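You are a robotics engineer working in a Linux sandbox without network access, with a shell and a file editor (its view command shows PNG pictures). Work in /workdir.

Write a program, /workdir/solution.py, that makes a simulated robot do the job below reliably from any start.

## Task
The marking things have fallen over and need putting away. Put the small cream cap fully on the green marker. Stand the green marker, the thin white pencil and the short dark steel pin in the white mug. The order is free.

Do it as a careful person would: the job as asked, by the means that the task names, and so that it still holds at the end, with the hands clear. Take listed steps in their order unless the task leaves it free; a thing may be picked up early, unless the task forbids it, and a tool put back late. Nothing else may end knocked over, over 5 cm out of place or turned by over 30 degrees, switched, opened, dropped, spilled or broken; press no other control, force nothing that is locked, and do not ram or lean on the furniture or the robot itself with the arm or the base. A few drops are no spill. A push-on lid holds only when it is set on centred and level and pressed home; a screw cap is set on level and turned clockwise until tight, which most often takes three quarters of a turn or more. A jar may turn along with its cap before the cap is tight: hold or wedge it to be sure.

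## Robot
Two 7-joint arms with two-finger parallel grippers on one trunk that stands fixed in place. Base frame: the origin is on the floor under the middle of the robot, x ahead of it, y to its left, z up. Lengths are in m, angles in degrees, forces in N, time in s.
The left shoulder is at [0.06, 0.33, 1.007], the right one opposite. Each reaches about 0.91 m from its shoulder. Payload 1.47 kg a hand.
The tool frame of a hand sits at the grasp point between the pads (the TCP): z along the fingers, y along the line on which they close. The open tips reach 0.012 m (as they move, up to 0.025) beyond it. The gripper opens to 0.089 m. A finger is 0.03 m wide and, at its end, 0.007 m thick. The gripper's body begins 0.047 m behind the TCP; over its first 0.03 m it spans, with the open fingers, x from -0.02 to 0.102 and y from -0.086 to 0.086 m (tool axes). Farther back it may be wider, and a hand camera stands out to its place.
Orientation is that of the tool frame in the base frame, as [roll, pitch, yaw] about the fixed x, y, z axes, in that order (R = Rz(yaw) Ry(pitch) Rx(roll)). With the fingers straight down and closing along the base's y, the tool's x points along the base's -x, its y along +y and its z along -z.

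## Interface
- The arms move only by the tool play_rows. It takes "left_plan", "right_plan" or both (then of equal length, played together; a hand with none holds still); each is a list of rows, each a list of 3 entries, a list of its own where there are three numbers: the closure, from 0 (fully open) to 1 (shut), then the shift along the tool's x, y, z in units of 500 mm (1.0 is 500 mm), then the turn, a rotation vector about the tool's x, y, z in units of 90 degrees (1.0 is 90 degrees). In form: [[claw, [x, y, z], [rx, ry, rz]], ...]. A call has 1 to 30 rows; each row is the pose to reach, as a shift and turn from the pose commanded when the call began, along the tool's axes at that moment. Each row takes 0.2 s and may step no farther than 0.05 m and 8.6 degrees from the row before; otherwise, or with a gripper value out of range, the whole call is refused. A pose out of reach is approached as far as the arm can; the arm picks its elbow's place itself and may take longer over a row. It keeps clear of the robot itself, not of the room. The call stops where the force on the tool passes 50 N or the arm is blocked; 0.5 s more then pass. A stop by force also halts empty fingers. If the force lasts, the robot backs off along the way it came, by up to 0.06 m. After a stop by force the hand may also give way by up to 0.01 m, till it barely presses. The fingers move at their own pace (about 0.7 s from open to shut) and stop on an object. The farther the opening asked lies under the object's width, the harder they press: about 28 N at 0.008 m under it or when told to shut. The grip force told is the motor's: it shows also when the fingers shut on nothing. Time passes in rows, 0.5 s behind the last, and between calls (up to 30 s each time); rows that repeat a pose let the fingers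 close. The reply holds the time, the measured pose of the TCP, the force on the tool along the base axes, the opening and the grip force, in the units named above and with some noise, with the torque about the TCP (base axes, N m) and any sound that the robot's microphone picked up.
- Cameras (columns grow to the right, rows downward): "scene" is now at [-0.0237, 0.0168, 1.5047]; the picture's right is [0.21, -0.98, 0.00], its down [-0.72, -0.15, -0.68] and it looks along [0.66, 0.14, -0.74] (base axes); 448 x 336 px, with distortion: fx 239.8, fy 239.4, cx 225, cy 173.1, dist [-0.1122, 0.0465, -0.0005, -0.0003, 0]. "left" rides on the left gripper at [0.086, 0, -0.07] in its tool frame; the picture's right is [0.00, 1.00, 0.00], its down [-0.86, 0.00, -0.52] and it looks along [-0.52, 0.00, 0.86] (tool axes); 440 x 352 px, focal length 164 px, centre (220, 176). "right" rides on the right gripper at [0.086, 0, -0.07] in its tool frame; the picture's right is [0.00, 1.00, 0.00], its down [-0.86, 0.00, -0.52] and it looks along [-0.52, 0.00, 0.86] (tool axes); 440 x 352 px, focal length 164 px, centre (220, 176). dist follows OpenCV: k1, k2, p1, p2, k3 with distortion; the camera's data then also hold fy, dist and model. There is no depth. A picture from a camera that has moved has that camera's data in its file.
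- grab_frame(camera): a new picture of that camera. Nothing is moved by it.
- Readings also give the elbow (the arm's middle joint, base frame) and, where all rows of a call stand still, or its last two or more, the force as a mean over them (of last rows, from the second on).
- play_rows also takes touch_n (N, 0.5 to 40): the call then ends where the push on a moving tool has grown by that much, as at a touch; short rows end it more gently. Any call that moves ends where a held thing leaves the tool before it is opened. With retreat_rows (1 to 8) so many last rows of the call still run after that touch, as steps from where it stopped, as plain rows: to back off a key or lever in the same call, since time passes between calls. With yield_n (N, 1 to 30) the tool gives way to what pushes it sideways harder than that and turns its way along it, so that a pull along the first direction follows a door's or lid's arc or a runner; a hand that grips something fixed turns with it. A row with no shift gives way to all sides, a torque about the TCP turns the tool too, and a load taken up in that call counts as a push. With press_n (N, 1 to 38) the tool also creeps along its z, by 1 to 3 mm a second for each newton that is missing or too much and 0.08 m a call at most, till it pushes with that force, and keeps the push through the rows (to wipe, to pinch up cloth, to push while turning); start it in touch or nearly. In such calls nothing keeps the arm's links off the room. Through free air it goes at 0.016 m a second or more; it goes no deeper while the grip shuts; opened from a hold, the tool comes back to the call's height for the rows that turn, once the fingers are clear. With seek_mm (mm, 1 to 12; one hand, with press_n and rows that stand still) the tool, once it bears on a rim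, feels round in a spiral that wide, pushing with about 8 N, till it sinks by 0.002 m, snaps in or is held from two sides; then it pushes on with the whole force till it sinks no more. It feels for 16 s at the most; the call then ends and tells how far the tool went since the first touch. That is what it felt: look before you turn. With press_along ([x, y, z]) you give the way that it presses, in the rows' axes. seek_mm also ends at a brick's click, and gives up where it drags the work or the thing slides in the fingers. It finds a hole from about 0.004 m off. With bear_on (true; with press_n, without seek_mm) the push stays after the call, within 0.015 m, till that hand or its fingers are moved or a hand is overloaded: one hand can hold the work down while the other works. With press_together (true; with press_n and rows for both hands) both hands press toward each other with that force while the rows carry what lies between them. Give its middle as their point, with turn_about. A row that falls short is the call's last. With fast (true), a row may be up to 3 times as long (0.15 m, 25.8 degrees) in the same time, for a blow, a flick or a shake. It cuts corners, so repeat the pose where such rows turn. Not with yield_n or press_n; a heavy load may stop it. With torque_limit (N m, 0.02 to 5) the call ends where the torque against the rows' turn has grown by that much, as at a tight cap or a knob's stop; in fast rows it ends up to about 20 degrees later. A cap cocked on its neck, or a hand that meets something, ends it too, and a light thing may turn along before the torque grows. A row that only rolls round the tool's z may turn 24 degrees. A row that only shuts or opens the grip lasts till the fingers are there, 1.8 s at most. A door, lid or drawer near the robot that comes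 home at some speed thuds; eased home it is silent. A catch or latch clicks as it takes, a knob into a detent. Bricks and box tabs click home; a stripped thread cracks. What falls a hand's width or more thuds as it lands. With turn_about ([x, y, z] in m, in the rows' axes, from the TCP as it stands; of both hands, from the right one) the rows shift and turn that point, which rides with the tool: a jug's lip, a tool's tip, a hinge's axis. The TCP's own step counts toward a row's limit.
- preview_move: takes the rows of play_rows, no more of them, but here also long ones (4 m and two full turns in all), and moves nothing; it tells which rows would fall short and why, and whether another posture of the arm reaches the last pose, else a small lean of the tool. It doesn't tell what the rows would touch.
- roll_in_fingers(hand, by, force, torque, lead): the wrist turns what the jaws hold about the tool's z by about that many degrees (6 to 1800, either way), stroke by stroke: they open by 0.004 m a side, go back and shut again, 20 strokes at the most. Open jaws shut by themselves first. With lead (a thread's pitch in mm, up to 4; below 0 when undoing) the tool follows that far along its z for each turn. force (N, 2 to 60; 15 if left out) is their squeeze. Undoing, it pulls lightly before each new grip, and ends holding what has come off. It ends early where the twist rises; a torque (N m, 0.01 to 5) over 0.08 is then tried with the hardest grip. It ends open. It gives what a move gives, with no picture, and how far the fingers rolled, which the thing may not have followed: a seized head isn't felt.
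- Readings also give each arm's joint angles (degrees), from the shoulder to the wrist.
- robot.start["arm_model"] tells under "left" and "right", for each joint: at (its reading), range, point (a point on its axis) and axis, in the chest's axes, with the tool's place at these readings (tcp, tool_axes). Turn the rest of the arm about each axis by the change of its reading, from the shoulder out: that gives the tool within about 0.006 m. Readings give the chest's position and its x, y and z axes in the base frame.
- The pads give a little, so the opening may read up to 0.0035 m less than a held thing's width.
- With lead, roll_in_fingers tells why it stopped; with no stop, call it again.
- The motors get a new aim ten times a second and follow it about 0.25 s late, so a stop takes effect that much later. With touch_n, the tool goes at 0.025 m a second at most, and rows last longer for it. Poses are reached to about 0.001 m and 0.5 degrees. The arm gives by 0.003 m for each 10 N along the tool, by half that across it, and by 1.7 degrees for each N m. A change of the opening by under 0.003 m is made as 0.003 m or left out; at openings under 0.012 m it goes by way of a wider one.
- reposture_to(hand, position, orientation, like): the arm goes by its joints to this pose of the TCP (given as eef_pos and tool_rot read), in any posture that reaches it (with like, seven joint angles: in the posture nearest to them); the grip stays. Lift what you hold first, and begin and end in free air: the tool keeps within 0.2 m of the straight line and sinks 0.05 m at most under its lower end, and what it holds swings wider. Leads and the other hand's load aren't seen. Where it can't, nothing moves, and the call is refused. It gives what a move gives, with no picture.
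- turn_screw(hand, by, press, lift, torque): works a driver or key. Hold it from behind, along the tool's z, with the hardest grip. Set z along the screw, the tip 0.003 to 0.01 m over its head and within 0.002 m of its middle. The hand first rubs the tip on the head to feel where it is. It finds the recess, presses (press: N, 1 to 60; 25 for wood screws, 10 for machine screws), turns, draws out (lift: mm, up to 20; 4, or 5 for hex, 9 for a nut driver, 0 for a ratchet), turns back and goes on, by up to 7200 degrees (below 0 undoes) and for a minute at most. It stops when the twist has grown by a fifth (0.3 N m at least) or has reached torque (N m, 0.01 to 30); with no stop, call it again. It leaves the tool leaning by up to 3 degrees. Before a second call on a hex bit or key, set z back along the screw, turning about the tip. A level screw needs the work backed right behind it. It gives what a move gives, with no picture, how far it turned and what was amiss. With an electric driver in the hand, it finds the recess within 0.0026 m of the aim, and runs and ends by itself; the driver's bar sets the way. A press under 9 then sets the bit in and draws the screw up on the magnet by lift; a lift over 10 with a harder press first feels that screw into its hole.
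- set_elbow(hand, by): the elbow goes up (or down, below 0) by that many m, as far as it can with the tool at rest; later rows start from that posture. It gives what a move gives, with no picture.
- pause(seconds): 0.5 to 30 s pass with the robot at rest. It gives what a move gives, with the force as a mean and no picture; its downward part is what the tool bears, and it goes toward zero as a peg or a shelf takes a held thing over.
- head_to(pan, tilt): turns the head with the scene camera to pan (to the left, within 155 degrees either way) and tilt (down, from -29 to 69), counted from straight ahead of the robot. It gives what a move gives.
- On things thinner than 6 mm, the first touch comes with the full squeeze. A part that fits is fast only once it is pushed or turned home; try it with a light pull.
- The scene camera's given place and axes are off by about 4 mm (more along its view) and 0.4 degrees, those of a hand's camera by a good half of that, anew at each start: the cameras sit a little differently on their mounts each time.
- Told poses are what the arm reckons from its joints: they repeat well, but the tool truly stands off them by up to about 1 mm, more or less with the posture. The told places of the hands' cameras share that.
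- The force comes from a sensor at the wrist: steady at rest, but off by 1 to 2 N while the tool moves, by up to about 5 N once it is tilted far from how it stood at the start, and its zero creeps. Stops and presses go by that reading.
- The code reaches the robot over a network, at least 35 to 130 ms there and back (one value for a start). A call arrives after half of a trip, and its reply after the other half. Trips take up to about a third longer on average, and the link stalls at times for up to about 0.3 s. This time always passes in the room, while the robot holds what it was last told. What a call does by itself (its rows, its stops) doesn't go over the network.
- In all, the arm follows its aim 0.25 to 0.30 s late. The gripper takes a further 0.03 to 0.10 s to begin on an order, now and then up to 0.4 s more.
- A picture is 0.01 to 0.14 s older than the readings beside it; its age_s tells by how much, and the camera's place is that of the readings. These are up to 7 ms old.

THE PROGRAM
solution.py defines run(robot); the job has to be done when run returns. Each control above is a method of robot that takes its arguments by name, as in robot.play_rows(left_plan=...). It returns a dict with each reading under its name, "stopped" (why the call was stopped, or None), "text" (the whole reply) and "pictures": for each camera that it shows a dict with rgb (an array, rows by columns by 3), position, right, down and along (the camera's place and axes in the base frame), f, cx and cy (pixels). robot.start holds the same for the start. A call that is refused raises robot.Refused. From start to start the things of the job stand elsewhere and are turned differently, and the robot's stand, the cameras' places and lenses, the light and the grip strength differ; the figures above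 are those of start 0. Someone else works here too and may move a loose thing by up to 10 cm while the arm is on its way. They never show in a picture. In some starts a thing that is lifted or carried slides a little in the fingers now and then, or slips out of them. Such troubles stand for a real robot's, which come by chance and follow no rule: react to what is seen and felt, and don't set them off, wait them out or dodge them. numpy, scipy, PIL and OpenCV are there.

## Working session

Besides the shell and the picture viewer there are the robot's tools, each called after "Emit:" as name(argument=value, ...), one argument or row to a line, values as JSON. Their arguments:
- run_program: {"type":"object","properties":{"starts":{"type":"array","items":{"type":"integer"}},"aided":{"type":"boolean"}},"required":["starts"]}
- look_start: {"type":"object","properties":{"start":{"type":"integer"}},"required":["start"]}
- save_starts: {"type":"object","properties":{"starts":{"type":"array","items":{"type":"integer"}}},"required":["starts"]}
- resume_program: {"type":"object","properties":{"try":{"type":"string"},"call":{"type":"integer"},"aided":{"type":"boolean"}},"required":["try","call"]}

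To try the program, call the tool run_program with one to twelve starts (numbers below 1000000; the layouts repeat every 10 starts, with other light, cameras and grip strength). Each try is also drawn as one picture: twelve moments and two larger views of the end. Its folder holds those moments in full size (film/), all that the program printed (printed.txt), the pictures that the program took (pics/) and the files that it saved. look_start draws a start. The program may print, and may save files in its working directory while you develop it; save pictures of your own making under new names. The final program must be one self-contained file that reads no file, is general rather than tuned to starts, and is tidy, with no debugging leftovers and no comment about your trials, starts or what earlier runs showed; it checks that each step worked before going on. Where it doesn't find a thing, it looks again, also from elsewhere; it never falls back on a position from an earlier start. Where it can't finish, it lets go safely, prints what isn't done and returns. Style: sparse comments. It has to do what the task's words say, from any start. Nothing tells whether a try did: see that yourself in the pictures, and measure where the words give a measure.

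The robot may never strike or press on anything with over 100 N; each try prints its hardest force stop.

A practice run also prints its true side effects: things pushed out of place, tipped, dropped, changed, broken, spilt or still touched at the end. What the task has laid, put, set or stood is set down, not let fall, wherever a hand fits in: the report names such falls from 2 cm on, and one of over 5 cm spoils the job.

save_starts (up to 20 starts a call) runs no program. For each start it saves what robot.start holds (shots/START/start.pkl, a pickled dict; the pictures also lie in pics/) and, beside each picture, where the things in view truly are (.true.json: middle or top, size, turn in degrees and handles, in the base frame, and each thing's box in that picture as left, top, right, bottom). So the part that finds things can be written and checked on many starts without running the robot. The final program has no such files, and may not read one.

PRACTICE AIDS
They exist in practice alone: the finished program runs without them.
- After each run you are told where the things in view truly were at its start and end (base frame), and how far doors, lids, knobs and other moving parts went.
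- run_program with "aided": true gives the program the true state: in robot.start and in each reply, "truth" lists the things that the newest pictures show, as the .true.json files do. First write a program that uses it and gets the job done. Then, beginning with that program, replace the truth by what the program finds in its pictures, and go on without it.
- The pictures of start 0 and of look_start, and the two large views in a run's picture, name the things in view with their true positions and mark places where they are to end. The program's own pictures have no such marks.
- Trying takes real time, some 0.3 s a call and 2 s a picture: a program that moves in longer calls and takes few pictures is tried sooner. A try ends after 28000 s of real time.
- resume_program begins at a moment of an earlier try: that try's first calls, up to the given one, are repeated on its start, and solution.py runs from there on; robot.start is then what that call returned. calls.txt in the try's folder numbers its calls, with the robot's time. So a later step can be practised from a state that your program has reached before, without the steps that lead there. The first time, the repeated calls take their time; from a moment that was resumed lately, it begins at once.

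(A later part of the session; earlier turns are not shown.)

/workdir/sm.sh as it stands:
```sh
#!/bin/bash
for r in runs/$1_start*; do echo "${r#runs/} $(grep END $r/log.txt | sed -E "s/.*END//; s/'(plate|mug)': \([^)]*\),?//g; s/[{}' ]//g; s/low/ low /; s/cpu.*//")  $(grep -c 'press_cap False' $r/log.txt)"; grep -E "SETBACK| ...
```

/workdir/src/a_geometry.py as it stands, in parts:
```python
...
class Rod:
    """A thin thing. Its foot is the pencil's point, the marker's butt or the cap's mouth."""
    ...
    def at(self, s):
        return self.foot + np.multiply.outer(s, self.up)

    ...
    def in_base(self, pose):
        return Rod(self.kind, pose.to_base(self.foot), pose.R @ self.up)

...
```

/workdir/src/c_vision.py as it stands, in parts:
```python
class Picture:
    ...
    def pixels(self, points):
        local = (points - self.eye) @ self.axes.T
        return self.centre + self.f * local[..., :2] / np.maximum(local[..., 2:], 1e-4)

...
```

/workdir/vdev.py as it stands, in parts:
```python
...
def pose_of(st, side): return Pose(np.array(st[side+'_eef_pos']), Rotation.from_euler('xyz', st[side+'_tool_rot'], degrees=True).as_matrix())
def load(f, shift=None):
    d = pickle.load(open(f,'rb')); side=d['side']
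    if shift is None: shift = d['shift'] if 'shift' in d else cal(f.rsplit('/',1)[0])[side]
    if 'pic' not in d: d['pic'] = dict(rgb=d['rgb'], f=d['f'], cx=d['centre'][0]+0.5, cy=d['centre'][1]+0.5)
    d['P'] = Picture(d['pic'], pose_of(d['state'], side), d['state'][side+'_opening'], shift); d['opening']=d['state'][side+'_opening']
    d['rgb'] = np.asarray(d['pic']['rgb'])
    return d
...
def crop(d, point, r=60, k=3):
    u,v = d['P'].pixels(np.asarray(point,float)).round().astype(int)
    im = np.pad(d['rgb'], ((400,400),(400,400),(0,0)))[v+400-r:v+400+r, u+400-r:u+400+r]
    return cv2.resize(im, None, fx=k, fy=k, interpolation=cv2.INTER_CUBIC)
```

Emit:
run_program(
  starts=[200,201,202,203,204,205,206,207,208,209,210,211],
  aided=true,
)

```text
start 200: the program ran to its end; ended at 283 s after 174 calls; force stops 0; side effects: none; picture: runs/041_start200/film.png
truly, at the start (base frame, m): timber marker middle [0.521, 0.159, 0.876], turned -90.0 degrees; water mug middle [0.679, -0.086, 0.91], turned -147.0 degrees; mechanical pencil middle [0.493, 0.039, 0.874], turned -90.0 degrees; steel pin middle [0.498, -0.06, 0.875], turned -90.0 degrees; marker cap middle [0.53, -0.131, 0.897], turned -90.0 degrees
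truly, at the end (base frame, m): timber marker middle [0.67, -0.053, 0.945], turned -11.0 degrees; water mug middle [0.68, -0.083, 0.91], turned -148.0 degrees; mechanical pencil middle [0.702, -0.044, 0.946], turned -48.0 degrees; steel pin middle [0.703, -0.097, 0.921], turned 43.0 degrees; pale end board middle [0.683, 0.385, 0.879], turned -128.0 degrees; marker cap middle [0.665, -0.048, 1.01], turned -24.0 degrees

start 201: the program ran to its end; ended at 300 s after 178 calls; force stops 0; side effects: none; picture: runs/041_start201/film.png
truly, at the start (base frame, m): timber marker middle [0.571, 0.209, 0.876], turned -90.0 degrees; water mug middle [0.734, -0.041, 0.91], turned -142.0 degrees; mechanical pencil middle [0.543, 0.089, 0.874], turned -90.0 degrees; steel pin middle [0.547, -0.01, 0.875], turned -90.0 degrees; marker cap middle [0.58, -0.081, 0.897], turned -90.0 degrees
truly, at the end (base frame, m): timber marker middle [0.773, -0.051, 0.945], turned -151.0 degrees; water mug middle [0.735, -0.045, 0.91], turned -142.0 degrees; mechanical pencil middle [0.754, -0.068, 0.946], turned -147.0 degrees; steel pin middle [0.757, -0.013, 0.921], turned -44.0 degrees; pale end board middle [0.733, 0.435, 0.879], turned -128.0 degrees

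start 202: the program ran to its end; ended at 294 s after 188 calls; force stops 0; side effects: none; picture: runs/041_start202/film.png
truly, at the start (base frame, m): timber marker middle [0.521, 0.109, 0.876], turned -90.0 degrees; water mug middle [0.691, 0.088, 0.91], turned 169.0 degrees; mechanical pencil middle [0.493, -0.011, 0.874], turned -90.0 degrees; steel pin middle [0.498, -0.11, 0.875], turned -90.0 degrees; marker cap middle [0.53, -0.181, 0.897], turned -90.0 degrees
truly, at the end (base frame, m): timber marker middle [0.691, 0.059, 0.945], turned -128.0 degrees; water mug middle [0.694, 0.088, 0.91], turned 167.0 degrees; mechanical pencil middle [0.741, 0.076, 0.947], turned -139.0 degrees; steel pin middle [0.721, 0.065, 0.921], turned -163.0 degrees; pale end board middle [0.683, 0.335, 0.879], turned -128.0 degrees; marker cap middle [0.686, 0.052, 1.009], turned -140.0 degrees

start 203: the program ran to its end; ended at 558 s after 344 calls; force stops 0; side effects: none; picture: runs/041_start203/film.png
truly, at the start (base frame, m): timber marker middle [0.571, 0.209, 0.876], turned -90.0 degrees; water mug middle [0.723, 0.044, 0.91], turned 83.0 degrees; mechanical pencil middle [0.543, 0.089, 0.874], turned -90.0 degrees; steel pin middle [0.547, -0.01, 0.875], turned -90.0 degrees; marker cap middle [0.58, -0.081, 0.897], turned -90.0 degrees
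truly, at the end (base frame, m): timber marker middle [0.752, 0.023, 0.945], turned 40.0 degrees; water mug middle [0.724, 0.039, 0.91], turned 83.0 degrees; mechanical pencil middle [0.728, -0.009, 0.946], turned -161.0 degrees; steel pin middle [0.735, 0.045, 0.921], turned -94.0 degrees; pale end board middle [0.733, 0.435, 0.879], turned -128.0 degrees
the cap slipped out of the right hand; looking again
the marker has moved; looking again
the pin slipped out of the left hand; looking again
the capped marker slipped out of the left hand; looking again

start 204: the program ran to its end; ended at 456 s after 261 calls; force stops 0; side effects: none; picture: runs/041_start204/film.png
truly, at the start (base frame, m): timber marker middle [0.521, 0.159, 0.876], turned -90.0 degrees; water mug middle [0.687, -0.006, 0.91], turned -157.0 degrees; mechanical pencil middle [0.493, 0.039, 0.874], turned -90.0 degrees; steel pin middle [0.497, -0.06, 0.875], turned -90.0 degrees; marker cap middle [0.53, -0.131, 0.897], turned -90.0 degrees
truly, at the end (base frame, m): timber marker middle [0.674, -0.015, 0.945], turned -136.0 degrees; water mug middle [0.685, -0.004, 0.91], turned -156.0 degrees; mechanical pencil middle [0.71, 0.034, 0.946], turned -29.0 degrees; steel pin middle [0.713, -0.017, 0.921], turned 122.0 degrees; pale end board middle [0.683, 0.385, 0.879], turned -128.0 degrees; marker cap middle [0.665, -0.019, 1.009], turned -147.0 degrees
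the pin slipped out of the right hand; looking again
the pencil has moved; looking again

start 205: the program ran to its end; ended at 326 s after 189 calls; force stops 0; side effects: none; picture: runs/041_start205/film.png
truly, at the start (base frame, m): timber marker middle [0.471, 0.209, 0.876], turned -90.0 degrees; water mug middle [0.587, -0.067, 0.91], turned -50.0 degrees; mechanical pencil middle [0.443, 0.089, 0.874], turned -90.0 degrees; steel pin middle [0.447, -0.01, 0.875], turned -90.0 degrees; marker cap middle [0.48, -0.081, 0.897], turned -90.0 degrees
truly, at the end (base frame, m): timber marker middle [0.606, -0.067, 0.945], turned 170.0 degrees; water mug middle [0.587, -0.068, 0.91], turned -50.0 degrees; mechanical pencil middle [0.585, -0.089, 0.947], turned -154.0 degrees; steel pin middle [0.589, -0.036, 0.921], turned 162.0 degrees; pale end board middle [0.633, 0.435, 0.879], turned -128.0 degrees; marker cap middle [0.613, -0.069, 1.01], turned -126.0 degrees
the pencil has moved; looking again

start 206: the program ran to its end; ended at 332 s after 200 calls; force stops 0; side effects: none; picture: runs/041_start206/film.png
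truly, at the start (base frame, m): timber marker middle [0.521, 0.159, 0.876], turned -90.0 degrees; water mug middle [0.659, -0.048, 0.91], turned 91.0 degrees; mechanical pencil middle [0.493, 0.039, 0.874], turned -90.0 degrees; steel pin middle [0.498, -0.06, 0.875], turned -90.0 degrees; marker cap middle [0.53, -0.131, 0.897], turned -90.0 degrees
truly, at the end (base frame, m): timber marker middle [0.657, -0.096, 0.945], turned -127.0 degrees; water mug middle [0.659, -0.051, 0.91], turned 91.0 degrees; mechanical pencil middle [0.693, -0.059, 0.946], turned -35.0 degrees; steel pin middle [0.671, -0.046, 0.921], turned 143.0 degrees; pale end board middle [0.683, 0.385, 0.879], turned -128.0 degrees; marker cap middle [0.657, -0.106, 1.009], turned -124.0 degrees
the pin has moved; looking again

start 207: the program ran to its end; ended at 399 s after 236 calls; force stops 0; side effects: none; picture: runs/041_start207/film.png
truly, at the start (base frame, m): timber marker middle [0.571, 0.159, 0.876], turned -90.0 degrees; water mug middle [0.741, 0.015, 0.91], turned 37.0 degrees; mechanical pencil middle [0.543, 0.039, 0.874], turned -90.0 degrees; steel pin middle [0.547, -0.06, 0.875], turned -90.0 degrees
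truly, at the end (base frame, m): timber marker middle [0.757, -0.007, 0.945], turned -136.0 degrees; water mug middle [0.739, 0.012, 0.91], turned 38.0 degrees; mechanical pencil middle [0.718, -0.03, 0.946], turned -156.0 degrees; steel pin middle [0.738, -0.021, 0.921], turned 71.0 degrees; pale end board middle [0.733, 0.385, 0.879], turned -128.0 degrees
the pin slipped out of the right hand; looking again
the pin has moved; looking again

start 208: the program ran to its end; ended at 343 s after 199 calls; force stops 0; side effects: none; picture: runs/041_start208/film.png
truly, at the start (base frame, m): timber marker middle [0.521, 0.159, 0.876], turned -90.0 degrees; water mug middle [0.684, -0.114, 0.91], turned 117.0 degrees; mechanical pencil middle [0.493, 0.039, 0.874], turned -90.0 degrees; steel pin middle [0.497, -0.06, 0.875], turned -90.0 degrees; marker cap middle [0.53, -0.131, 0.897], turned -90.0 degrees
truly, at the end (base frame, m): timber marker middle [0.72, -0.114, 0.945], turned -25.0 degrees; water mug middle [0.683, -0.106, 0.91], turned 113.0 degrees; mechanical pencil middle [0.691, -0.086, 0.947], turned -33.0 degrees; steel pin middle [0.709, -0.103, 0.921], turned 150.0 degrees; pale end board middle [0.683, 0.385, 0.879], turned -128.0 degrees; marker cap middle [0.728, -0.115, 1.01], turned -40.0 degrees
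the pin has moved; looking again

start 209: the program ran to its end; ended at 278 s after 176 calls; force stops 0; side effects: none; picture: runs/041_start209/film.png
truly, at the start (base frame, m): timber marker middle [0.521, 0.109, 0.876], turned -90.0 degrees; water mug middle [0.641, -0.198, 0.91], turned -14.0 degrees; mechanical pencil middle [0.493, -0.011, 0.874], turned -90.0 degrees; steel pin middle [0.498, -0.11, 0.875], turned -90.0 degrees; marker cap middle [0.53, -0.181, 0.897], turned -90.0 degrees
truly, at the end (base frame, m): timber marker middle [0.619, -0.163, 0.945], turned -26.0 degrees; water mug middle [0.641, -0.197, 0.91], turned -15.0 degrees; mechanical pencil middle [0.651, -0.17, 0.947], turned -45.0 degrees; steel pin middle [0.632, -0.216, 0.921], turned 30.0 degrees; marker cap middle [0.617, -0.156, 1.01], turned 49.0 degrees; pale end board middle [0.683, 0.335, 0.879], turned -128.0 degrees

start 210: the program ran to its end; ended at 356 s after 229 calls; force stops 0; side effects: none; picture: runs/041_start210/film.png
truly, at the start (base frame, m): timber marker middle [0.521, 0.159, 0.876], turned -90.0 degrees; water mug middle [0.679, -0.086, 0.91], turned -148.0 degrees; mechanical pencil middle [0.493, 0.039, 0.874], turned -90.0 degrees; steel pin middle [0.497, -0.06, 0.875], turned -90.0 degrees; marker cap middle [0.53, -0.131, 0.897], turned -90.0 degrees
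truly, at the end (base frame, m): timber marker middle [0.723, -0.074, 0.945], turned -24.0 degrees; water mug middle [0.68, -0.085, 0.91], turned -147.0 degrees; mechanical pencil middle [0.712, -0.048, 0.946], turned -35.0 degrees; steel pin middle [0.703, -0.098, 0.921], turned 42.0 degrees; pale end board middle [0.683, 0.385, 0.879], turned -128.0 degrees; marker cap middle [0.731, -0.077, 1.01], turned -38.0 degrees
the pencil has moved; looking again

start 211: the program ran to its end; ended at 373 s after 225 calls; force stops 0; side effects: none; picture: runs/041_start211/film.png
truly, at the start (base frame, m): timber marker middle [0.571, 0.209, 0.876], turned -90.0 degrees; water mug middle [0.734, -0.041, 0.91], turned -142.0 degrees; mechanical pencil middle [0.543, 0.089, 0.874], turned -90.0 degrees; steel pin middle [0.547, -0.01, 0.875], turned -90.0 degrees; marker cap middle [0.58, -0.081, 0.897], turned -90.0 degrees
truly, at the end (base frame, m): timber marker middle [0.774, -0.043, 0.945], turned -136.0 degrees; water mug middle [0.734, -0.043, 0.91], turned -141.0 degrees; mechanical pencil middle [0.733, -0.066, 0.946], turned -151.0 degrees; steel pin middle [0.756, -0.056, 0.921], turned 48.0 degrees; pale end board middle [0.733, 0.435, 0.879], turned -128.0 degrees
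the pin is not seen in the hand; looking again
```

```bash
cd /workdir; ./sm.sh 041
```

```text
041_start200 marker:(7,0.874),pencil:(9,0.873),pin:(163,0.874),cap:(7,0.981) low 1.1852  0
041_start201 marker:(7,0.874),pencil:(7,0.873),pin:(17,0.874),cap:(7,0.981) low 1.1428  0
041_start202 marker:(8,0.874),pencil:(7,0.873),pin:(19,0.874),cap:(8,0.981), low 1.038  0
041_start203 marker:(7,0.874),pencil:(7,0.874),pin:(162,0.873),cap:(7,0.981) low 1.195  0
     [40] SETBACK cap_marker the cap slipped out of the right hand
     [70] SETBACK grasp the marker has moved
     [180] SETBACK grasp the pin slipped out of the left hand
     [273] heard thud, thud stop stopped in row 8 (left hand): the held thing left the tool; the commanded pose is now the me
     [273] SETBACK stand the capped marker slipped out of the left hand
041_start204 marker:(7,0.874),pencil:(8,0.873),pin:(162,0.874),cap:(7,0.981), low 1.0849  0
     [94] SETBACK stand the pin slipped out of the right hand
     [145] SETBACK grasp the pencil has moved
041_start205 marker:(7,0.874),pencil:(6,0.874),pin:(162,0.874),cap:(7,0.981) low 1.244  0
     [106] SETBACK grasp the pencil has moved
041_start206 marker:(7,0.874),pencil:(8,0.873),pin:(18,0.874),cap:(8,0.981) low 1.221  0
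     [88] SETBACK grasp the pin has moved
041_start207 marker:(6,0.874),pencil:(7,0.873),pin:(165,0.873),cap:(6,0.981), low 1.199  0
     [84] SETBACK stand the pin slipped out of the right hand
     [108] SETBACK grasp the pin has moved
041_start208 marker:(7,0.874),pencil:(7,0.873),pin:(15,0.873),cap:(7,0.981) low 1.0951  0
     [81] SETBACK grasp the pin has moved
041_start209 marker:(7,0.874),pencil:(7,0.874),pin:(162,0.874),cap:(7,0.981) low 1.1553  0
041_start210 marker:(6,0.874),pencil:(8,0.873),pin:(163,0.874),cap:(6,0.981) low 1.1179  0
     [135] SETBACK grasp the pencil has moved
041_start211 marker:(6,0.874),pencil:(7,0.873),pin:(163,0.874),cap:(6,0.981) low 1.1789  0
     [105] SETBACK stand the pin is not seen in the hand
```

```bash
cd /workdir && sed -n '/^\[9[0-9]\]/,/^\[112\]/p' runs/041_start211/log.txt | cut -c1-150 | head -24; cat runs/03[0-7]_*/log.txt runs/04*/log.txt | grep "fit_newcomer stand" | awk '{print $4, substr($(NF>0? ($4=="capped"?6:5):5),1,3)}' | sort | uniq -c | tr '\n' ';'; python - <<'EOF'
from vdev import *
fs=sorted(glob.glob('runs/041_start211/p*_stand.pkl'))[:2]
D=[load(f) for f in fs]; (side,v),=D[1]['loads'].items(); r=Rod(*v).in_base(pose_of(D[1]['state'],side))
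ims=[crop(d,r.at(0.03),60,4).copy() for d in D]
c=D[1]['P'].pixels(r.at(0.03)).round()
for p in D[1]['P'].pixels(r.at(np.array([0,0.035,0.07]))): cv2.circle(ims[1],tuple(((p-c+60.5)*4).astype(int).tolist()),2,(255,0,0),-1)
cv2.imwrite('v/a.png',np.hstack(ims)[...,::-1])
EOF
```

```text
[92] fit_lying confirm pin 0.44 err [-45.3  -1.2   0.3] tilt 90 hd 3/0
[94] done lower -1.0
[96] fit_lying confirm pin 0.48 err [-63.3  -0.6   0.3] tilt 90 hd 3/0
[98] in hand steel pin right [13.2 -0.3 20.7] model [-43.1   0.   20.7] tilt 90 exp 90 op 0.0101
[98] done grasp 
[98] done pick 
[103] find_mug locate_mug n=1 0.92 [-0.1  0.7] table 0.8703
[105] find_mug locate_mug n=1 0.92 [-0.8  0.7] table 0.8703
[105] fit_newcomer stand pin 0.35 dfoot [ 0.  -0.  -0.4] dang 0.0
[105] SETBACK stand the pin is not seen in the hand
[109] done lower -0.2
[111] done put_down 
[127] find_mug survey n=6 0.71 [-1.   0.1] table 0.8703
[127] find_lying find capped marker n=6 0.69 err [-0.5 -0.4  0.3] tilt 89 hd 0/0
[127] find_lying find pencil n=6 0.81 err [2.3 0.3 0. ] tilt 90 hd -0/0
[127] find_lying find pin n=6 0.94 err [0.1 0.6 0.3] tilt 90 hd 30/30
[127] done survey 
[127] done choose_grasp pin left pin interim False cost 0.52 yaw -150
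[129] find_lying find pin n=1 0.95 err [ 1.3 -0.   0.3] tilt 90 hd 31/30
[129] done choose_grasp pin left pin interim False cost 0.52 yaw -149
[133] fit_lying confirm pin 0.66 err [-0.7  0.4  0.3] tilt 90 hd 30/30
[135] done lower -0.8
[137] fit_lying confirm pin 0.58 err [3.9 3.  0.5] tilt 90 hd 30/30
[139] in hand steel pin left [-42.7   0.   20.8] model [-43.4   0.   20.4] tilt 90 exp 90 op 0.0101
      1 capped 0.7;     23 capped 0.8;     55 capped 0.9;      2 pencil 0.4;      7 pencil 0.5;     10 pencil 0.6;      6 pencil 0.7;     14 pencil 0.8;     30 pencil 0.9;      1 pin 0.3;      1 pin 0.6;     14 pin 0.7;     40 pin 0.8;     77 pin 0.9;      8 pin 1.0;
```

View /workdir/v/a.png

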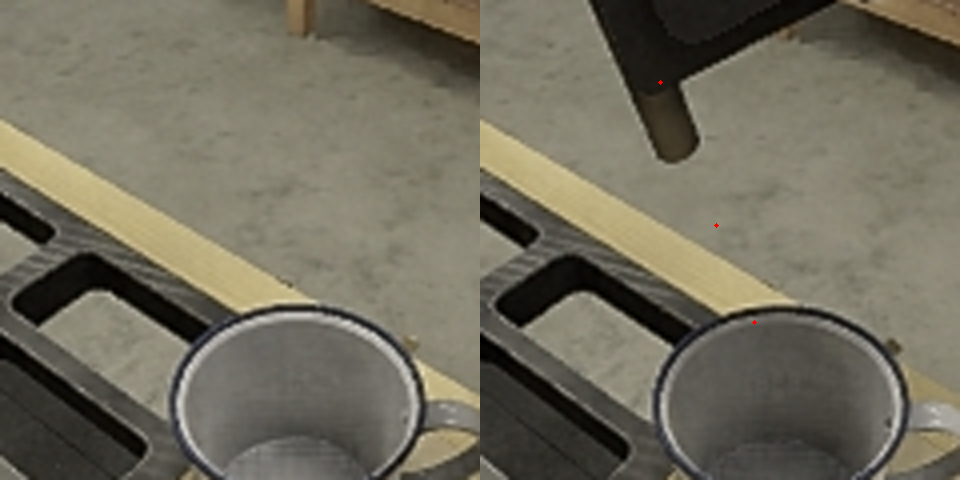

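```bash
cd /workdir; cat build.sh; wc -l src/*; cat src/d_job.py
```

```text
#!/bin/bash
cd /workdir
if [ "$1" = final ]; then cat src/a_geometry.py src/b_arm.py src/c_vision.py src/d_job.py src/z_main.py > solution.py
else cat src/a_geometry.py src/b_arm.py src/c_vision.py src/d_job.py $1 src/e_dev.py > solution.py; fi
python -c "import ast;ast.parse(open('solution.py').read())" && wc -l solution.py
  163 src/a_geometry.py
  175 src/b_arm.py
  386 src/c_vision.py
  668 src/d_job.py
  113 src/e_dev.py
    8 src/z_main.py
 1513 total


def cheapest(options):
    return min(options, key=lambda option: option[0])


def short_of(value, wanted):
    """0 where the value is as large as wanted, 1 where it is down to nothing."""
    return max(0.0, 1 - value / wanted)


class Job:
    def __init__(self, robot):
        self.robot = robot
        self.state = dict(robot.start)
        self.left, self.right = self.arms = [Arm(robot, self.state, side) for side in ("left", "right")]
        self.table = table_height([arm.picture(robot.start) for arm in self.arms],
                                  0.55, min(arm.pose.p[2] for arm in self.arms) - 0.1)
        self.table_felt = False
        self.margin = self.mug = self.home = None
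        self.lying = {}
        self.stood = {}  # measured from the mug's base
        self.mistaken = defaultdict(list)
        self.capped = False

    def other(self, arm):
        return self.right if arm is self.left else self.left

    # ---- free space and travel

    def clearance(self, points, skip=None):
        """Distance to what is known to be there, the table aside."""
        found = [np.ones(points.shape[:-1])]
        found += [rod.distance(points) for rod in self.lying.values() if rod.kind != skip]
        if self.mug is not None:
            found.append(ring_distance(points, self.mug, MUG_INNER, MUG_OUTER, MUG_HEIGHT))
            found += [rod.distance(points - self.mug) for rod in self.stood.values()]
        return np.min(found, axis=0)

    def leeway(self, points):
        """Distance to the space round the mug that its handle or what leans in it may take up."""
        if self.mug is None:
            return np.ones(points.shape[:-1])
        height = max([0.07] + [LENGTH[kind] + MUG_FLOOR for kind in self.stood if kind != "pin"])
        return ring_distance(points, self.mug, -1, MUG_HANDLE, height)

    def room(self, arm, poses):
        outline = arm.outline()
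        points = np.array([pose.to_base(outline) for pose in poses])
        return np.array([self.clearance(points).min(1), self.leeway(points).min(1) + 0.005,
                         points[..., 2].min(1) - self.table, self.other(arm).distance(points).min(1)])

    def lifted_clear(self, arm, pose):
        raised = [pose.moved(h * Z) for h in np.arange(0, 0.13, 0.02)]
        return raised[np.argmax(np.minimum(self.room(arm, raised)[:3].min(0), 0.015))]

    def route(self, arm, goal):
        """The lowest way to the goal that keeps clear of everything."""
        start = arm.pose
        wanted = np.minimum(self.room(arm, [start, goal]).min(1) - 0.002, 0.02)[:, None]
        ways = [[start, goal]]
        for lift, back in product(np.arange(0, 0.2, 0.03), (0, 0.06)):
            height = max(start.p[2], goal.p[2]) + lift
            vias = [Pose(flat(end.p) + height * Z - back * unit(flat(end.p - arm.shoulder)), end.R)
                    for end in (start, goal)]
            ways.append([start] + vias + [goal])
        best = None
        for way in ways:
            legs = [(a, b) for a, b in zip(way, way[1:]) if np.linalg.norm(a.p - b.p) > 0.001 or a.R is not b.R]
            dense = [pose for a, b in legs for pose in arm.line(a, b, 0.012)] or [goal]
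            lack = (wanted - self.room(arm, dense)).max()
            lack = max(lack, min(0, arm.spare_reach(goal), arm.spare_reach(start)) - min(map(arm.spare_reach, dense)))
            if best is None or lack < best[0]:
                best = lack, [pose for a, b in legs for pose in arm.line(a, b)] or [goal]
            if lack <= 1e-6:
                break
        return best[1]

    def check_loads(self):
        for arm in self.arms:
            if arm.load is not None and not arm.holds(arm.load.kind):
                kind, arm.load = arm.load.kind, None
                raise Setback(f"the {kind} slipped out of the {arm.side} hand")

    def go(self, arm, goal, within=0.006):
        why = "out of reach"
        for attempt in range(4):
            pose = arm.pose
            if np.linalg.norm(pose.p - goal.p) < within and np.abs(pose.R - goal.R).max() < 8 * within:
                return
            if attempt == 3 or goal.to_base(arm.outline())[:, 2].min() < self.table:
                break
            if attempt == 2:
                self.unwind(arm)
            why = arm.travel(self.route(arm, goal)) or why
            self.check_loads()
            if "force" in why or "outside" in why:
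                arm.slide(0.04 * Z)
                break
        arm.missed.append(goal)
        raise Setback(f"the {arm.side} hand did not get there ({why})")

    def make_way(self, arm):
        rest = Pose(np.array([0.42, arm.sign * 0.36, self.table + 0.23]), aim(-arm.sign * 20, 25))
        self.go(arm, rest, 0.03)
        if arm.load is None and arm.wound_up():
            self.unwind(arm)
            self.go(arm, rest, 0.03)

    def unwind(self, arm):
        """Takes the joints back to an easy posture, by the roomiest of many ways."""
        start, (low, high) = np.array(arm.read("joint angles")), arm.model["range"].T
        goal, shares = EASY + 40 * (arm.load is not None) * np.eye(7)[0], np.linspace(0, 1, 25)[1:, None]
        window = np.array([[0.25, -0.55, self.table + 0.1], [0.72, 0.55, self.table + 0.6]])

        def rated(detour):
            way = np.clip(start + shares * (goal - start) + np.sin(np.pi * shares) * detour, low + 2, high - 2)
            poses, elbows = zip(*map(arm.posed, way))
            places = np.array([pose.p for pose in poses])
            return (np.maximum(0.04 - self.room(arm, poses), 0).sum() + np.abs(detour).sum() / 5000
                    + np.maximum(self.table + 0.15 - np.array(elbows)[:, 2], 0).sum()
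                    + 0.2 * np.abs(places - places.clip(*window)).sum()), way

        random, best = np.random.default_rng(0), np.zeros(7)
        for spread in (40, 25, 12):
            best = min([best, *(best + random.normal(0, spread, (40, 7)))], key=lambda detour: rated(detour)[0])
        for joints in rated(best)[1][2::3]:
            try:
                arm.reposture(joints)
            except self.robot.Refused:
                continue
            self.check_loads()

    # ---- looking

    def view(self, arm, pose):
        beyond = max(0, 0.02 - arm.spare_reach(self.lifted_clear(arm, pose)))
        self.go(arm, self.lifted_clear(arm, pose.moved(1.5 * beyond * unit(flat(arm.shoulder - pose.p)))), 0.03)
        return arm.look()

    def overview(self, places):
        pictures = []
        for arm in sorted(self.arms, key=lambda a: -a.pose.p[2]):
            self.make_way(arm)
            arm.grip(OPEN)
        for arm in self.arms:
            for x, y, tilt in places:
                place = np.array([x, arm.sign * y, self.table + 0.19])
                pictures.append(self.view(arm, Pose(place, aim(-arm.sign * 10, tilt))))
            self.make_way(arm)
        return pictures

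    def plausible(self, kind, points):
        free = self.margin(points) > (-0.06 if kind == "mug" else -0.02)
        for place in self.mistaken[kind]:
            free &= np.linalg.norm(flat(points - place), axis=-1) > 0.04
        return free

    def find(self, pictures, kind, window=SEARCH):
        """How well the likeliest place on the table matches the thing, and the thing at that place."""
        def allowed(points):
            free, points = self.plausible(kind, points), flat(points)
            free &= np.min([np.linalg.norm(points - flat(arm.shoulder), axis=-1) for arm in self.arms], axis=0) < REACH
            if self.mug is not None:
                free &= np.linalg.norm(points - flat(self.mug), axis=-1) > MUG_OUTER
            for rod in self.lying.values():
                free &= (rod.kind == kind) | (rod.distance(points + rod.foot[2] * Z) > 0.003)
            return free

        fits = [find_standing_cap(pictures, self.table, allowed, window)] if kind == "cap" else []
        if not fits or fits[0][0] < 0.7:
            fits.append(find_lying(pictures, kind, self.table, allowed, window))
        return best_of(fits)

    def level(self, pictures):
        """Refines the table's height by where the views of a lying thing cross."""
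        for kind, picture in product(("marker", "pencil", "pin"), pictures):
            score, rod = self.find([picture], kind)
            if score > 0.55:
                sight, rises = rod.middle - picture.eye, np.arange(-0.016, 0.016, 0.001)
                feet = rod.foot + rises[:, None] * sight / sight[2]
                self.table += rises[np.argmax(lying_score(pictures, kind, feet, np.tile(rod.up, (len(feet), 1))))]
                return

    def sought(self):
        kinds = ["capped marker", "pencil", "pin"] if self.capped else ["marker", "pencil", "pin", "cap"]
        return [kind for kind in kinds if kind not in self.stood and kind not in self.lying]

    def survey(self):
        """Looks the table over for the mug and for all that is not in it, from more places if need be."""
        for count, places in enumerate(VIEWS):
            pictures = self.overview(places)
            if self.margin is None:
                self.margin = wood_margins(pictures, self.table)
                self.level(pictures)
            if count == 0:
                self.lying, first, mug = {}, pictures, None
            if mug is None:
                score, found = find_mug(pictures, self.table, partial(self.plausible, "mug"))
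                if score > MUG_MATCH:
                    self.mug = mug = found
            for kind in self.sought():
                score, rod = self.find(pictures, kind)
                if score > (0.52 if kind == "pin" else 0.42):  # grooves look much like the pin
                    self.lying[kind] = rod
            if mug is not None and set(self.sought()) & set(IN_MUG):
                self.stood.update(self.look_in_mug(self.sought()))
            if mug is not None and not self.sought():
                break
            self.mistaken.clear()
        if self.home is None and self.lying:
            self.margin = wood_margins(first, self.table, self.lying.values())
            self.home = flat(np.mean([rod.middle for rod in self.lying.values()], axis=0))

    def locate_mug(self, pictures):
        score, mug = find_mug(pictures, self.table, lambda points: self.margin(points) > -0.06, around(self.mug, 0.06))
        off = np.linalg.norm(mug - self.mug)
        seen = score > MUG_MATCH - 0.08 * (off < 0.006)
        if not seen:
            self.mistaken["mug"].append(self.mug)
        if not seen or off > 0.02:
            raise Setback("the mug is not where it was")
        return mug

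    def look_in_mug(self, kinds):
        """Those of the things that are seen standing in the mug."""
        arm = min(self.arms, key=lambda a: np.linalg.norm(a.shoulder - self.mug))
        self.make_way(self.other(arm))
        self.make_way(arm)
        arm.grip(OPEN)
        yaw = heading(self.mug - arm.shoulder)
        R = aim(yaw, 45)
        pictures = [self.view(arm, Pose(self.mug + 0.32 * Z - 0.11 * toward(yaw + side) - R @ CAMERA, R))
                    for side in (-60, 0, 60)]
        self.make_way(arm)
        self.mug = self.locate_mug(pictures)
        fits = {kind: find_in_mug(pictures, self.mug, kind) for kind in kinds if kind in IN_MUG}
        return {kind: rod for kind, (score, rod) in fits.items() if score > STOOD_MATCH[kind]}

    def inspect(self, arm, rod, yaw):
        """Finds the thing anew from close by."""
        R = aim(yaw)
        offsets = [0.08 * R[:, 1], -0.08 * R[:, 1]] if rod.upright else [-0.05 * R[:, 0]]
        pictures = [self.view(arm, Pose(flat(rod.middle) + (self.table + 0.11) * Z + d, R)) for d in offsets]
        score, found = self.find(pictures, rod.kind, around(rod.middle, 0.13))
        if score < 0.55:
            self.mistaken[rod.kind].append(rod.middle)
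            raise Setback(f"the {rod.kind} is not where it seemed to be")
        self.lying[rod.kind] = found
        if np.linalg.norm(found.middle - rod.middle) > 0.03 or found.upright != rod.upright:
            raise Setback(f"the {rod.kind} has moved")
        if found.kind == "cap" and not found.upright:
            self.lying["cap"] = self.mouth_first(arm, found)

    def mouth_first(self, arm, cap):
        """Looks at both ends of the lying cap to tell which is the mouth."""
        ends = cap, cap.flipped()
        views = [[Pose(cap.middle + 0.18 * Z - 0.14 * end.up - R @ CAMERA, R) for end in ends]
                 for R in (aim(heading(cap.up) + a, 15) for a in (90, -90))]
        views = min(views, key=lambda pair: abs(arm.twist(pair[0])))
        return ends[np.argmax([mouth_sign(self.view(arm, pose), end) for pose, end in zip(views, ends)])]

    def confirm(self, arm, rod):
        """Makes sure that the thing is still under the fingers."""
        picture = arm.look()
        if rod.upright:
            score, _ = find_standing_cap([picture], self.table, lambda p: p[..., 2] > 0, around(rod.foot, 0.006))
        else:
            score, _ = fit_lying([picture], rod)
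        if score < 0.3:
            raise Setback(f"the {rod.kind} has moved")

    # ---- picking up and putting down

    def hand_cost(self, arm, pose, kind):
        points, other = pose.to_base(hand_points(JAWS[kind])), self.other(arm)
        return (max(arm.strain(pose), arm.strain(pose.moved(0.03 * Z))) + 0.3 * np.linalg.norm(pose.p - arm.shoulder)
                + 1.25 * short_of(self.clearance(points, kind).min(), 0.01)
                + 0.4 * min(short_of(self.leeway(points).min(), 0.01), 2)
                + (other.load is not None and short_of(other.distance(points).min(), 0.04)))

    def grasp_from_above(self, rod, s, way):
        return Pose(flat(rod.at(s)) + (self.table + TIP + 0.001) * Z, aim(heading(way)))

    def grasps(self, rod):
        """The grasps that suit the thing's next step, with the camera over the end that is to go up."""
        arms = {"cap": [self.right], "marker": [self.left]}.get(rod.kind, self.arms)
        if rod.upright:
            for yaw, tilt in product(range(0, 360, 15), (0, 20)):
                R = aim(yaw, tilt)
                pose = Pose(flat(rod.foot) + (self.table + 0.035) * Z - 0.018 * R[:, 2], R)
                yield self.hand_cost(self.right, pose, "cap") + tilt / 50 + abs(yaw - 90) / 900, self.right, pose
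            return
        for one, s, arm in product([rod, rod.flipped()] if rod.kind == "pin" else [rod], HOLDS[rod.kind], arms):
            pose = self.grasp_from_above(one, s, one.up)
< truncated lines 309-384 >
...} was not where the fingers closed")
        arm.load = rod.in_tool(arm.pose)
        arm.load.foot[1] = 0
        arm.load.up = unit(arm.load.up * [1, 0, 1])
        del self.lying[kind]
        arm.slide(0.03 * Z, 0.008)
        self.check_loads()

    def free_spots(self, count):
        spots = grid(self.table, 0.025).reshape(-1, 3)
        costs = (np.linalg.norm(flat(spots) - self.home, axis=1) + np.maximum(0.09 - self.margin(spots), 0) * 5
                 + np.maximum(0.05 - np.minimum(self.clearance(spots), self.leeway(spots)), 0) * 5)
        return spots[np.argsort(costs)[:count]]

    def put_down(self, arm):
        """Sets the held thing on a free place from which it is easy to take again."""
        load = arm.load

        def placing(spot, yaw):
            R, standing = aim(yaw), load.up[2] < -0.6
            up = Z if standing else unit(flat(R @ load.up))
            R = swing(R @ load.up, up) @ R
            rod = Rod(load.kind, spot if standing else spot + RADIUS[load.kind] * Z - LENGTH[load.kind] / 2 * up, up)
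            pose, points = Pose(rod.foot - R @ load.foot, R), rod.points()
            return (self.hand_cost(arm, pose, load.kind) + 2 * np.linalg.norm(flat(spot) - self.home)
                    + 2 * short_of(self.clearance(points).min(), 0.04) + short_of(self.leeway(points).min(), 0.03)
                    + 2 * short_of(self.margin(points).min(), 0.06)), rod, pose

        spots = self.free_spots(30)
        options = [cheapest(placing(spot, yaw) for spot in spots) for yaw in range(0, 360, 30)]
        _, rod, pose = cheapest((cost + cheapest(self.grasps(rod))[0], rod, pose) for cost, rod, pose in options)
        self.go(arm, pose.moved(0.025 * Z))
        self.lower(arm, pose, 0.005, 0.006)
        self.check_loads()
        arm.grip(arm.read("opening") + 0.008)
        self.lying[rod.kind] = rod
        arm.slide(0.04 * Z, 0.008)

    # ---- capping

    def over(self, marker, left_pose, gap):
        """The right hand's pose with the cap in line over the marker's tip, the two hands closing crosswise."""
        arm, load = self.right, self.right.load
        side = unit(np.cross(marker.up, left_pose.R[:, 1]))
        own = np.column_stack([load.up, Y, np.cross(load.up, Y)])
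        turns = [np.column_stack([marker.up, y, np.cross(marker.up, y)]) @ own.T for y in (side, -side)]
        poses = [Pose(marker.top + gap * marker.up - R @ load.foot, R) for R in turns]
        return min(poses, key=lambda pose: arm.strain(pose) + abs(arm.twist(pose)) / 300)

    def stations(self):
        """Poses for the left hand in which it holds the marker out, low over the table."""
        left, right = self.arms
        for spot, yaw, tilt in product(self.free_spots(12), (-60, -30, -90), (65, 45)):
            R = aim(yaw, tilt)
            pose = Pose(spot + 0.025 * Z - R @ left.load.foot, R)
            met = self.over(left.load.in_base(pose), pose, -SEAT)
            points = np.vstack([pose.to_base(left.outline()), met.to_base(right.outline())])
            yield (left.strain(pose) + right.strain(met) + abs(yaw + 60) / 200 + abs(tilt - 65) / 100
                   + np.linalg.norm(flat(spot) - self.home) + short_of(self.leeway(points).min(), 0.03)
                   + short_of(min(self.clearance(points).min(), points[:, 2].min() - self.table), 0.015)), pose

    def line_up(self, before, marker, cap):
        """Each hand's camera sees how far the other hand's thing is off; tells whether the marker's tip was seen."""
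        left, right = self.arms
        for _ in range(5):
            goal = self.over(left.held, left.pose, GAP)
            self.go(right, goal)
            right.settle(goal)
            score, seen = fit_newcomer(left.look(), before, cap.in_base(right.pose), right.pose, 0.022, 0.021, 0.008)
            if score > 0.45:
                right.load = seen.in_tool(right.pose)
            if (right.held.foot - left.held.top) @ left.held.up < GAP - 0.004:
                continue  # the cap hides the tip
            score, seen = fit_held_marker(right.look(), marker.in_base(left.pose), left.pose)
            if score < 0.15:
                return False
            if score > 0.42:
                seen.foot = seen.at((left.held.top - seen.top) @ seen.up)
                left.load = seen.in_tool(left.pose)
            miss = np.cross(right.held.foot - left.held.top, left.held.up)
            if np.linalg.norm(miss) < 0.0012 and angle(right.held.up, left.held.up) < 4:
                break
        return True

    def press_cap(self, offset):
        """Pushes the cap over the tip till it snaps or seats, and backs off if it does neither."""
        left, right = self.arms
        marker = left.held
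        goal = self.over(marker, left.pose, 0.006)
        right.settle(goal.moved(goal.R[:, 1] * offset[0] + left.pose.R[:, 1] * offset[1]))
        start, zero = right.pose, right.read("wrist_force")

        def depth():
            return (left.held.top - right.held.foot) @ marker.up

        def push():
            return np.subtract(right.read("wrist_force"), zero) @ marker.up

        right.slide(-(0.006 + SEAT - 0.003) * marker.up, 0.003, touch_n=4)
        snapped = "snap" in right.heard
        if depth() > SEAT - 0.012 or push() < 2:
            for _ in range(14):
                astray = depth() > SEAT + 0.012 or (push() > 5 and depth() < SEAT - 0.012)
                if astray or push() > (10 if snapped else 24):
                    break
                right.slide(-(0.0015 if snapped else 0.003) * marker.up)
                snapped = snapped or "snap" in right.heard
        self.capped = snapped or (push() > 20 and abs(depth() - SEAT) < 0.003)
        if not self.capped:
            right.play(right.line(right.pose, start, 0.008))
        for _ in range(12):
            if not self.capped or push() < 2:
                break
            right.slide(np.clip(push() * 0.0004, 0.001, 0.004) * marker.up)
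        self.check_loads()

    def cap_marker(self):
        left, right = self.arms
        self.pick("marker")
        aside = max(0, self.lying["cap"].middle[1] + 0.3 - left.pose.p[1])
        self.go(left, self.lifted_clear(left, left.pose.moved(aside * Y)), 0.02)
        self.pick("cap")
        _, station = cheapest(self.stations())
        waiting = self.over(left.load.in_base(station), station, GAP).moved(-0.12 * Y)
        self.go(right, self.lifted_clear(right, waiting), 0.02)
        self.go(left, station)
        before, marker, cap = left.look(), left.load, right.load
        for offset in 0.0015 * np.array([(0, 0), (0, 0), (1, 0), (-1, 0), (0, 1), (0, -1)]):
            if self.capped or not self.line_up(before, marker, cap):
                break
            self.press_cap(offset)
        if not self.capped:
            self.go(right, self.lifted_clear(right, waiting), 0.02)
            raise Setback("the cap did not go on")
        left.load.kind = "capped marker"
        right.grip(0.03)
        right.slide(-0.06 * right.pose.R[:, 2])
        self.make_way(right)
        self.put_down(left)

    # ---- standing things in the mug

    def holding(self, arm, rod, R):
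        """The pose near the orientation R in which the arm holds its load as `rod` stands in the mug."""
        R = swing(R @ arm.load.up, rod.up) @ R
        return Pose(self.mug + rod.foot - R @ arm.load.foot, R)

    def stances(self, arm, avoid):
        """Ways to set the held thing down in the mug so that it leans steeply against the rim."""
        kind, other = arm.load.kind, self.other(arm)
        gap = 0.005 if kind == "pin" else 0.002
        out = MUG_INNER - RADIUS[kind] - gap - (MUG_HEIGHT - MUG_FLOOR) * np.tan(np.radians(LEAN[kind]))
        outline = np.vstack([hand_points(opening) for opening in np.linspace(2 * RADIUS[kind], RELEASE[kind], 3)])
        ahead = heading(self.mug - arm.shoulder)
        for side in range(0, 360, 15):
            rod = Rod(kind, out * toward(side) + MUG_FLOOR * Z, turn(Z, side) @ turn(Y, LEAN[kind]) @ Z)
            apart = min([1] + [o.distance(rod.points()).min() for o in self.stood.values()])
            cost = 2 * short_of(apart, 0.025) + sum(angle(toward(side), flat(a.up)) < 40 for a in avoid)
            for swerve in (30, 37, 44):  # a level hand that points straight ahead would flip the wrist over
                pose = self.holding(arm, rod, aim(ahead - arm.sign * swerve, 90))
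                points = pose.to_base(outline)
                yield (cost + max(arm.strain(pose), arm.strain(pose.moved(RISE))) + abs(swerve - 37) / 200
                       + short_of(self.clearance(points).min(), 0.008) + short_of(other.distance(points).min(), 0.03)
                       + short_of(points[:, 2].min() - self.table, 0.03) + 0.5 * pose.R[2, 2]
                       + 0.2 * abs(toward(side) @ pose.R[:, 1])), rod, pose

    def lookouts(self, arm, work):
        """Poses from which this hand's camera sees the mug, and side on what the other hand holds over it."""
        other = self.other(arm)
        for yaw, distance in product(-arm.sign * np.arange(20, 121, 10), (0.23, 0.27, 0.32)):
            R = aim(yaw, 60)
            pose = Pose(self.mug + MUG_HEIGHT * Z + distance * (0.74 * Z - 0.67 * toward(yaw)) - R @ CAMERA, R)
            points = pose.to_base(hand_points(OPEN))
            gap = min(other.distance(points, at).min() for at in (work, work.moved(RISE), other.pose))
            yield (arm.strain(pose) + 2 * short_of(gap, 0.04) + short_of(self.leeway(points).min(), 0.01)
                   + 3 * distance - abs(toward(yaw) @ work.R[:, 1])), pose

    def let_go(self, arm, rod):
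        """Leans the thing on the rim and draws the open fingers straight back, as rising ones might catch it."""
        arm.slide(0.001 * rod.up + 0.003 * (rod.kind != "pin") * unit(flat(rod.up)), 0.002)
        arm.grip(RELEASE[rod.kind])
        back = unit(np.maximum(-arm.pose.R[:, 2], [-1, -1, 0]))
        arm.slide(0.03 * back, 0.006)
        arm.slide(0.065 * back)
        arm.grip(OPEN)
        arm.slide(0.04 * Z)

    def stand(self, arm):
        kind, other, avoid = arm.load.kind, self.other(arm), []
        if arm.load.up[0] < 0:  # a pin taken by its other end
            arm.load = arm.load.flipped()
        _, rod, pose = cheapest(self.stances(arm, avoid))
        self.go(arm, self.lifted_clear(arm, pose.moved(RISE - 0.085 * X)), 0.02)
        other.grip(OPEN)
        self.go(other, cheapest(self.lookouts(other, pose))[1], 0.03)
        before = other.look()
        self.mug = self.locate_mug([before])
        for _ in range(6):
            pose = self.holding(arm, rod, pose.R)
            self.go(arm, pose.moved(RISE))
            picture, held = other.look(), arm.held
            if np.linalg.norm(self.locate_mug([picture]) - self.mug) > 0.006:
                raise Setback("the mug has moved")
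            score, seen = fit_newcomer(picture, before, held, arm.pose, 0.07, 0, 0.002)
            if score < 0.35:
                raise Setback(f"the {kind} is not seen in the hand")
            if np.linalg.norm(seen.foot - held.foot) > 0.005:
                arm.load = seen.in_tool(arm.pose)
            else:
                arm.settle(pose.moved(RISE))
                above = self.lower(arm, pose, 0.008, 0.016, rod.up)
                # A touch that comes early at several places is the floor: the thing has slid in the fingers.
                if not arm.holds(kind) or (above is not None and above < 0.008 + 0.005 * len(avoid)):
                    break
                avoid.append(rod)
                arm.play(arm.line(arm.pose, pose.moved(RISE), 0.015))
            _, rod, pose = cheapest(self.stances(arm, avoid))
        else:
            raise Setback(f"found no way down into the mug for the {kind}")
        self.let_go(arm, rod)
        pictures = [other.look(), arm.look()]
        self.mug = self.locate_mug(pictures[:1])
        score, rod = find_in_mug(pictures, self.mug, kind, rod)
        if score < STOOD_MATCH[kind]:
            raise Setback(f"the {kind} is not seen in the mug")
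        self.stood[kind] = rod

    # ---- the whole job

    def free_hands(self):
        for arm in reversed(self.arms):
            if arm.pose.p[2] < self.table + 0.08:
                arm.slide(0.05 * Z)
        for arm in reversed(self.arms):
            if arm.load is not None:
                self.clear_for(arm)
                self.put_down(arm)

    def undone(self):
        return ["cap"] * (not self.capped) + [kind for kind in IN_MUG if kind not in self.stood]

    def do(self, step):
        needed = ["marker", "cap"] if step == "cap" else [step]
        for kind in needed:
            if kind not in self.lying:
                raise NotFound(f"the {kind} is not to be seen")
        if step == "cap":
            self.cap_marker()
        elif self.mug is None:
            raise NotFound("the mug is not to be seen")
        else:
            self.stand(self.pick(step))

    def recount(self):
        """Whether the long things still stand in the mug; they may hide the pin, which is too short to fall out."""
        long = set(self.stood) - {"pin"}
        missing = long - set(self.look_in_mug(long))
        for kind in missing:
            del self.stood[kind]
        return not missing

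    def work(self):
        failures, known, checked = Counter(), False, False
        while True:
            steps = [step for step in self.undone() if self.capped or step != "capped marker"]
            steps += ["check"] * (bool(self.stood) and not checked)
            step = next((step for step in steps if failures[step] < PATIENCE), None)
            if step is None:
                break
            try:
                if not known:
                    self.free_hands()
                    self.survey()
                    known = True
                elif step == "check":
                    failures[step] += 3
                    checked = known = self.recount()
                else:
                    checked = False
                    self.do(step)
            except (Setback, self.robot.Refused) as why:
                print(f"{why}; looking again")
                failures[step] += 4 if isinstance(why, NotFound) else 1
                known = False

    def finish(self):
        for _ in range(3):
            with suppress(Setback, self.robot.Refused):
                self.free_hands()
        for arm in self.arms:
            with suppress(Setback, self.robot.Refused):
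                if arm.load is not None:  # no free place was reached: straight down to the first touch
                    arm.slide((self.table - arm.pose.p[2]) * Z, 0.01, touch_n=3)
                    arm.grip(RELEASE["pencil"])
                    arm.slide(0.1 * Z)
                self.make_way(arm)
        for step in self.undone():
            print("Not done:", "the cap is not on the marker" if step == "cap" else f"the {step} is not in the mug")
```

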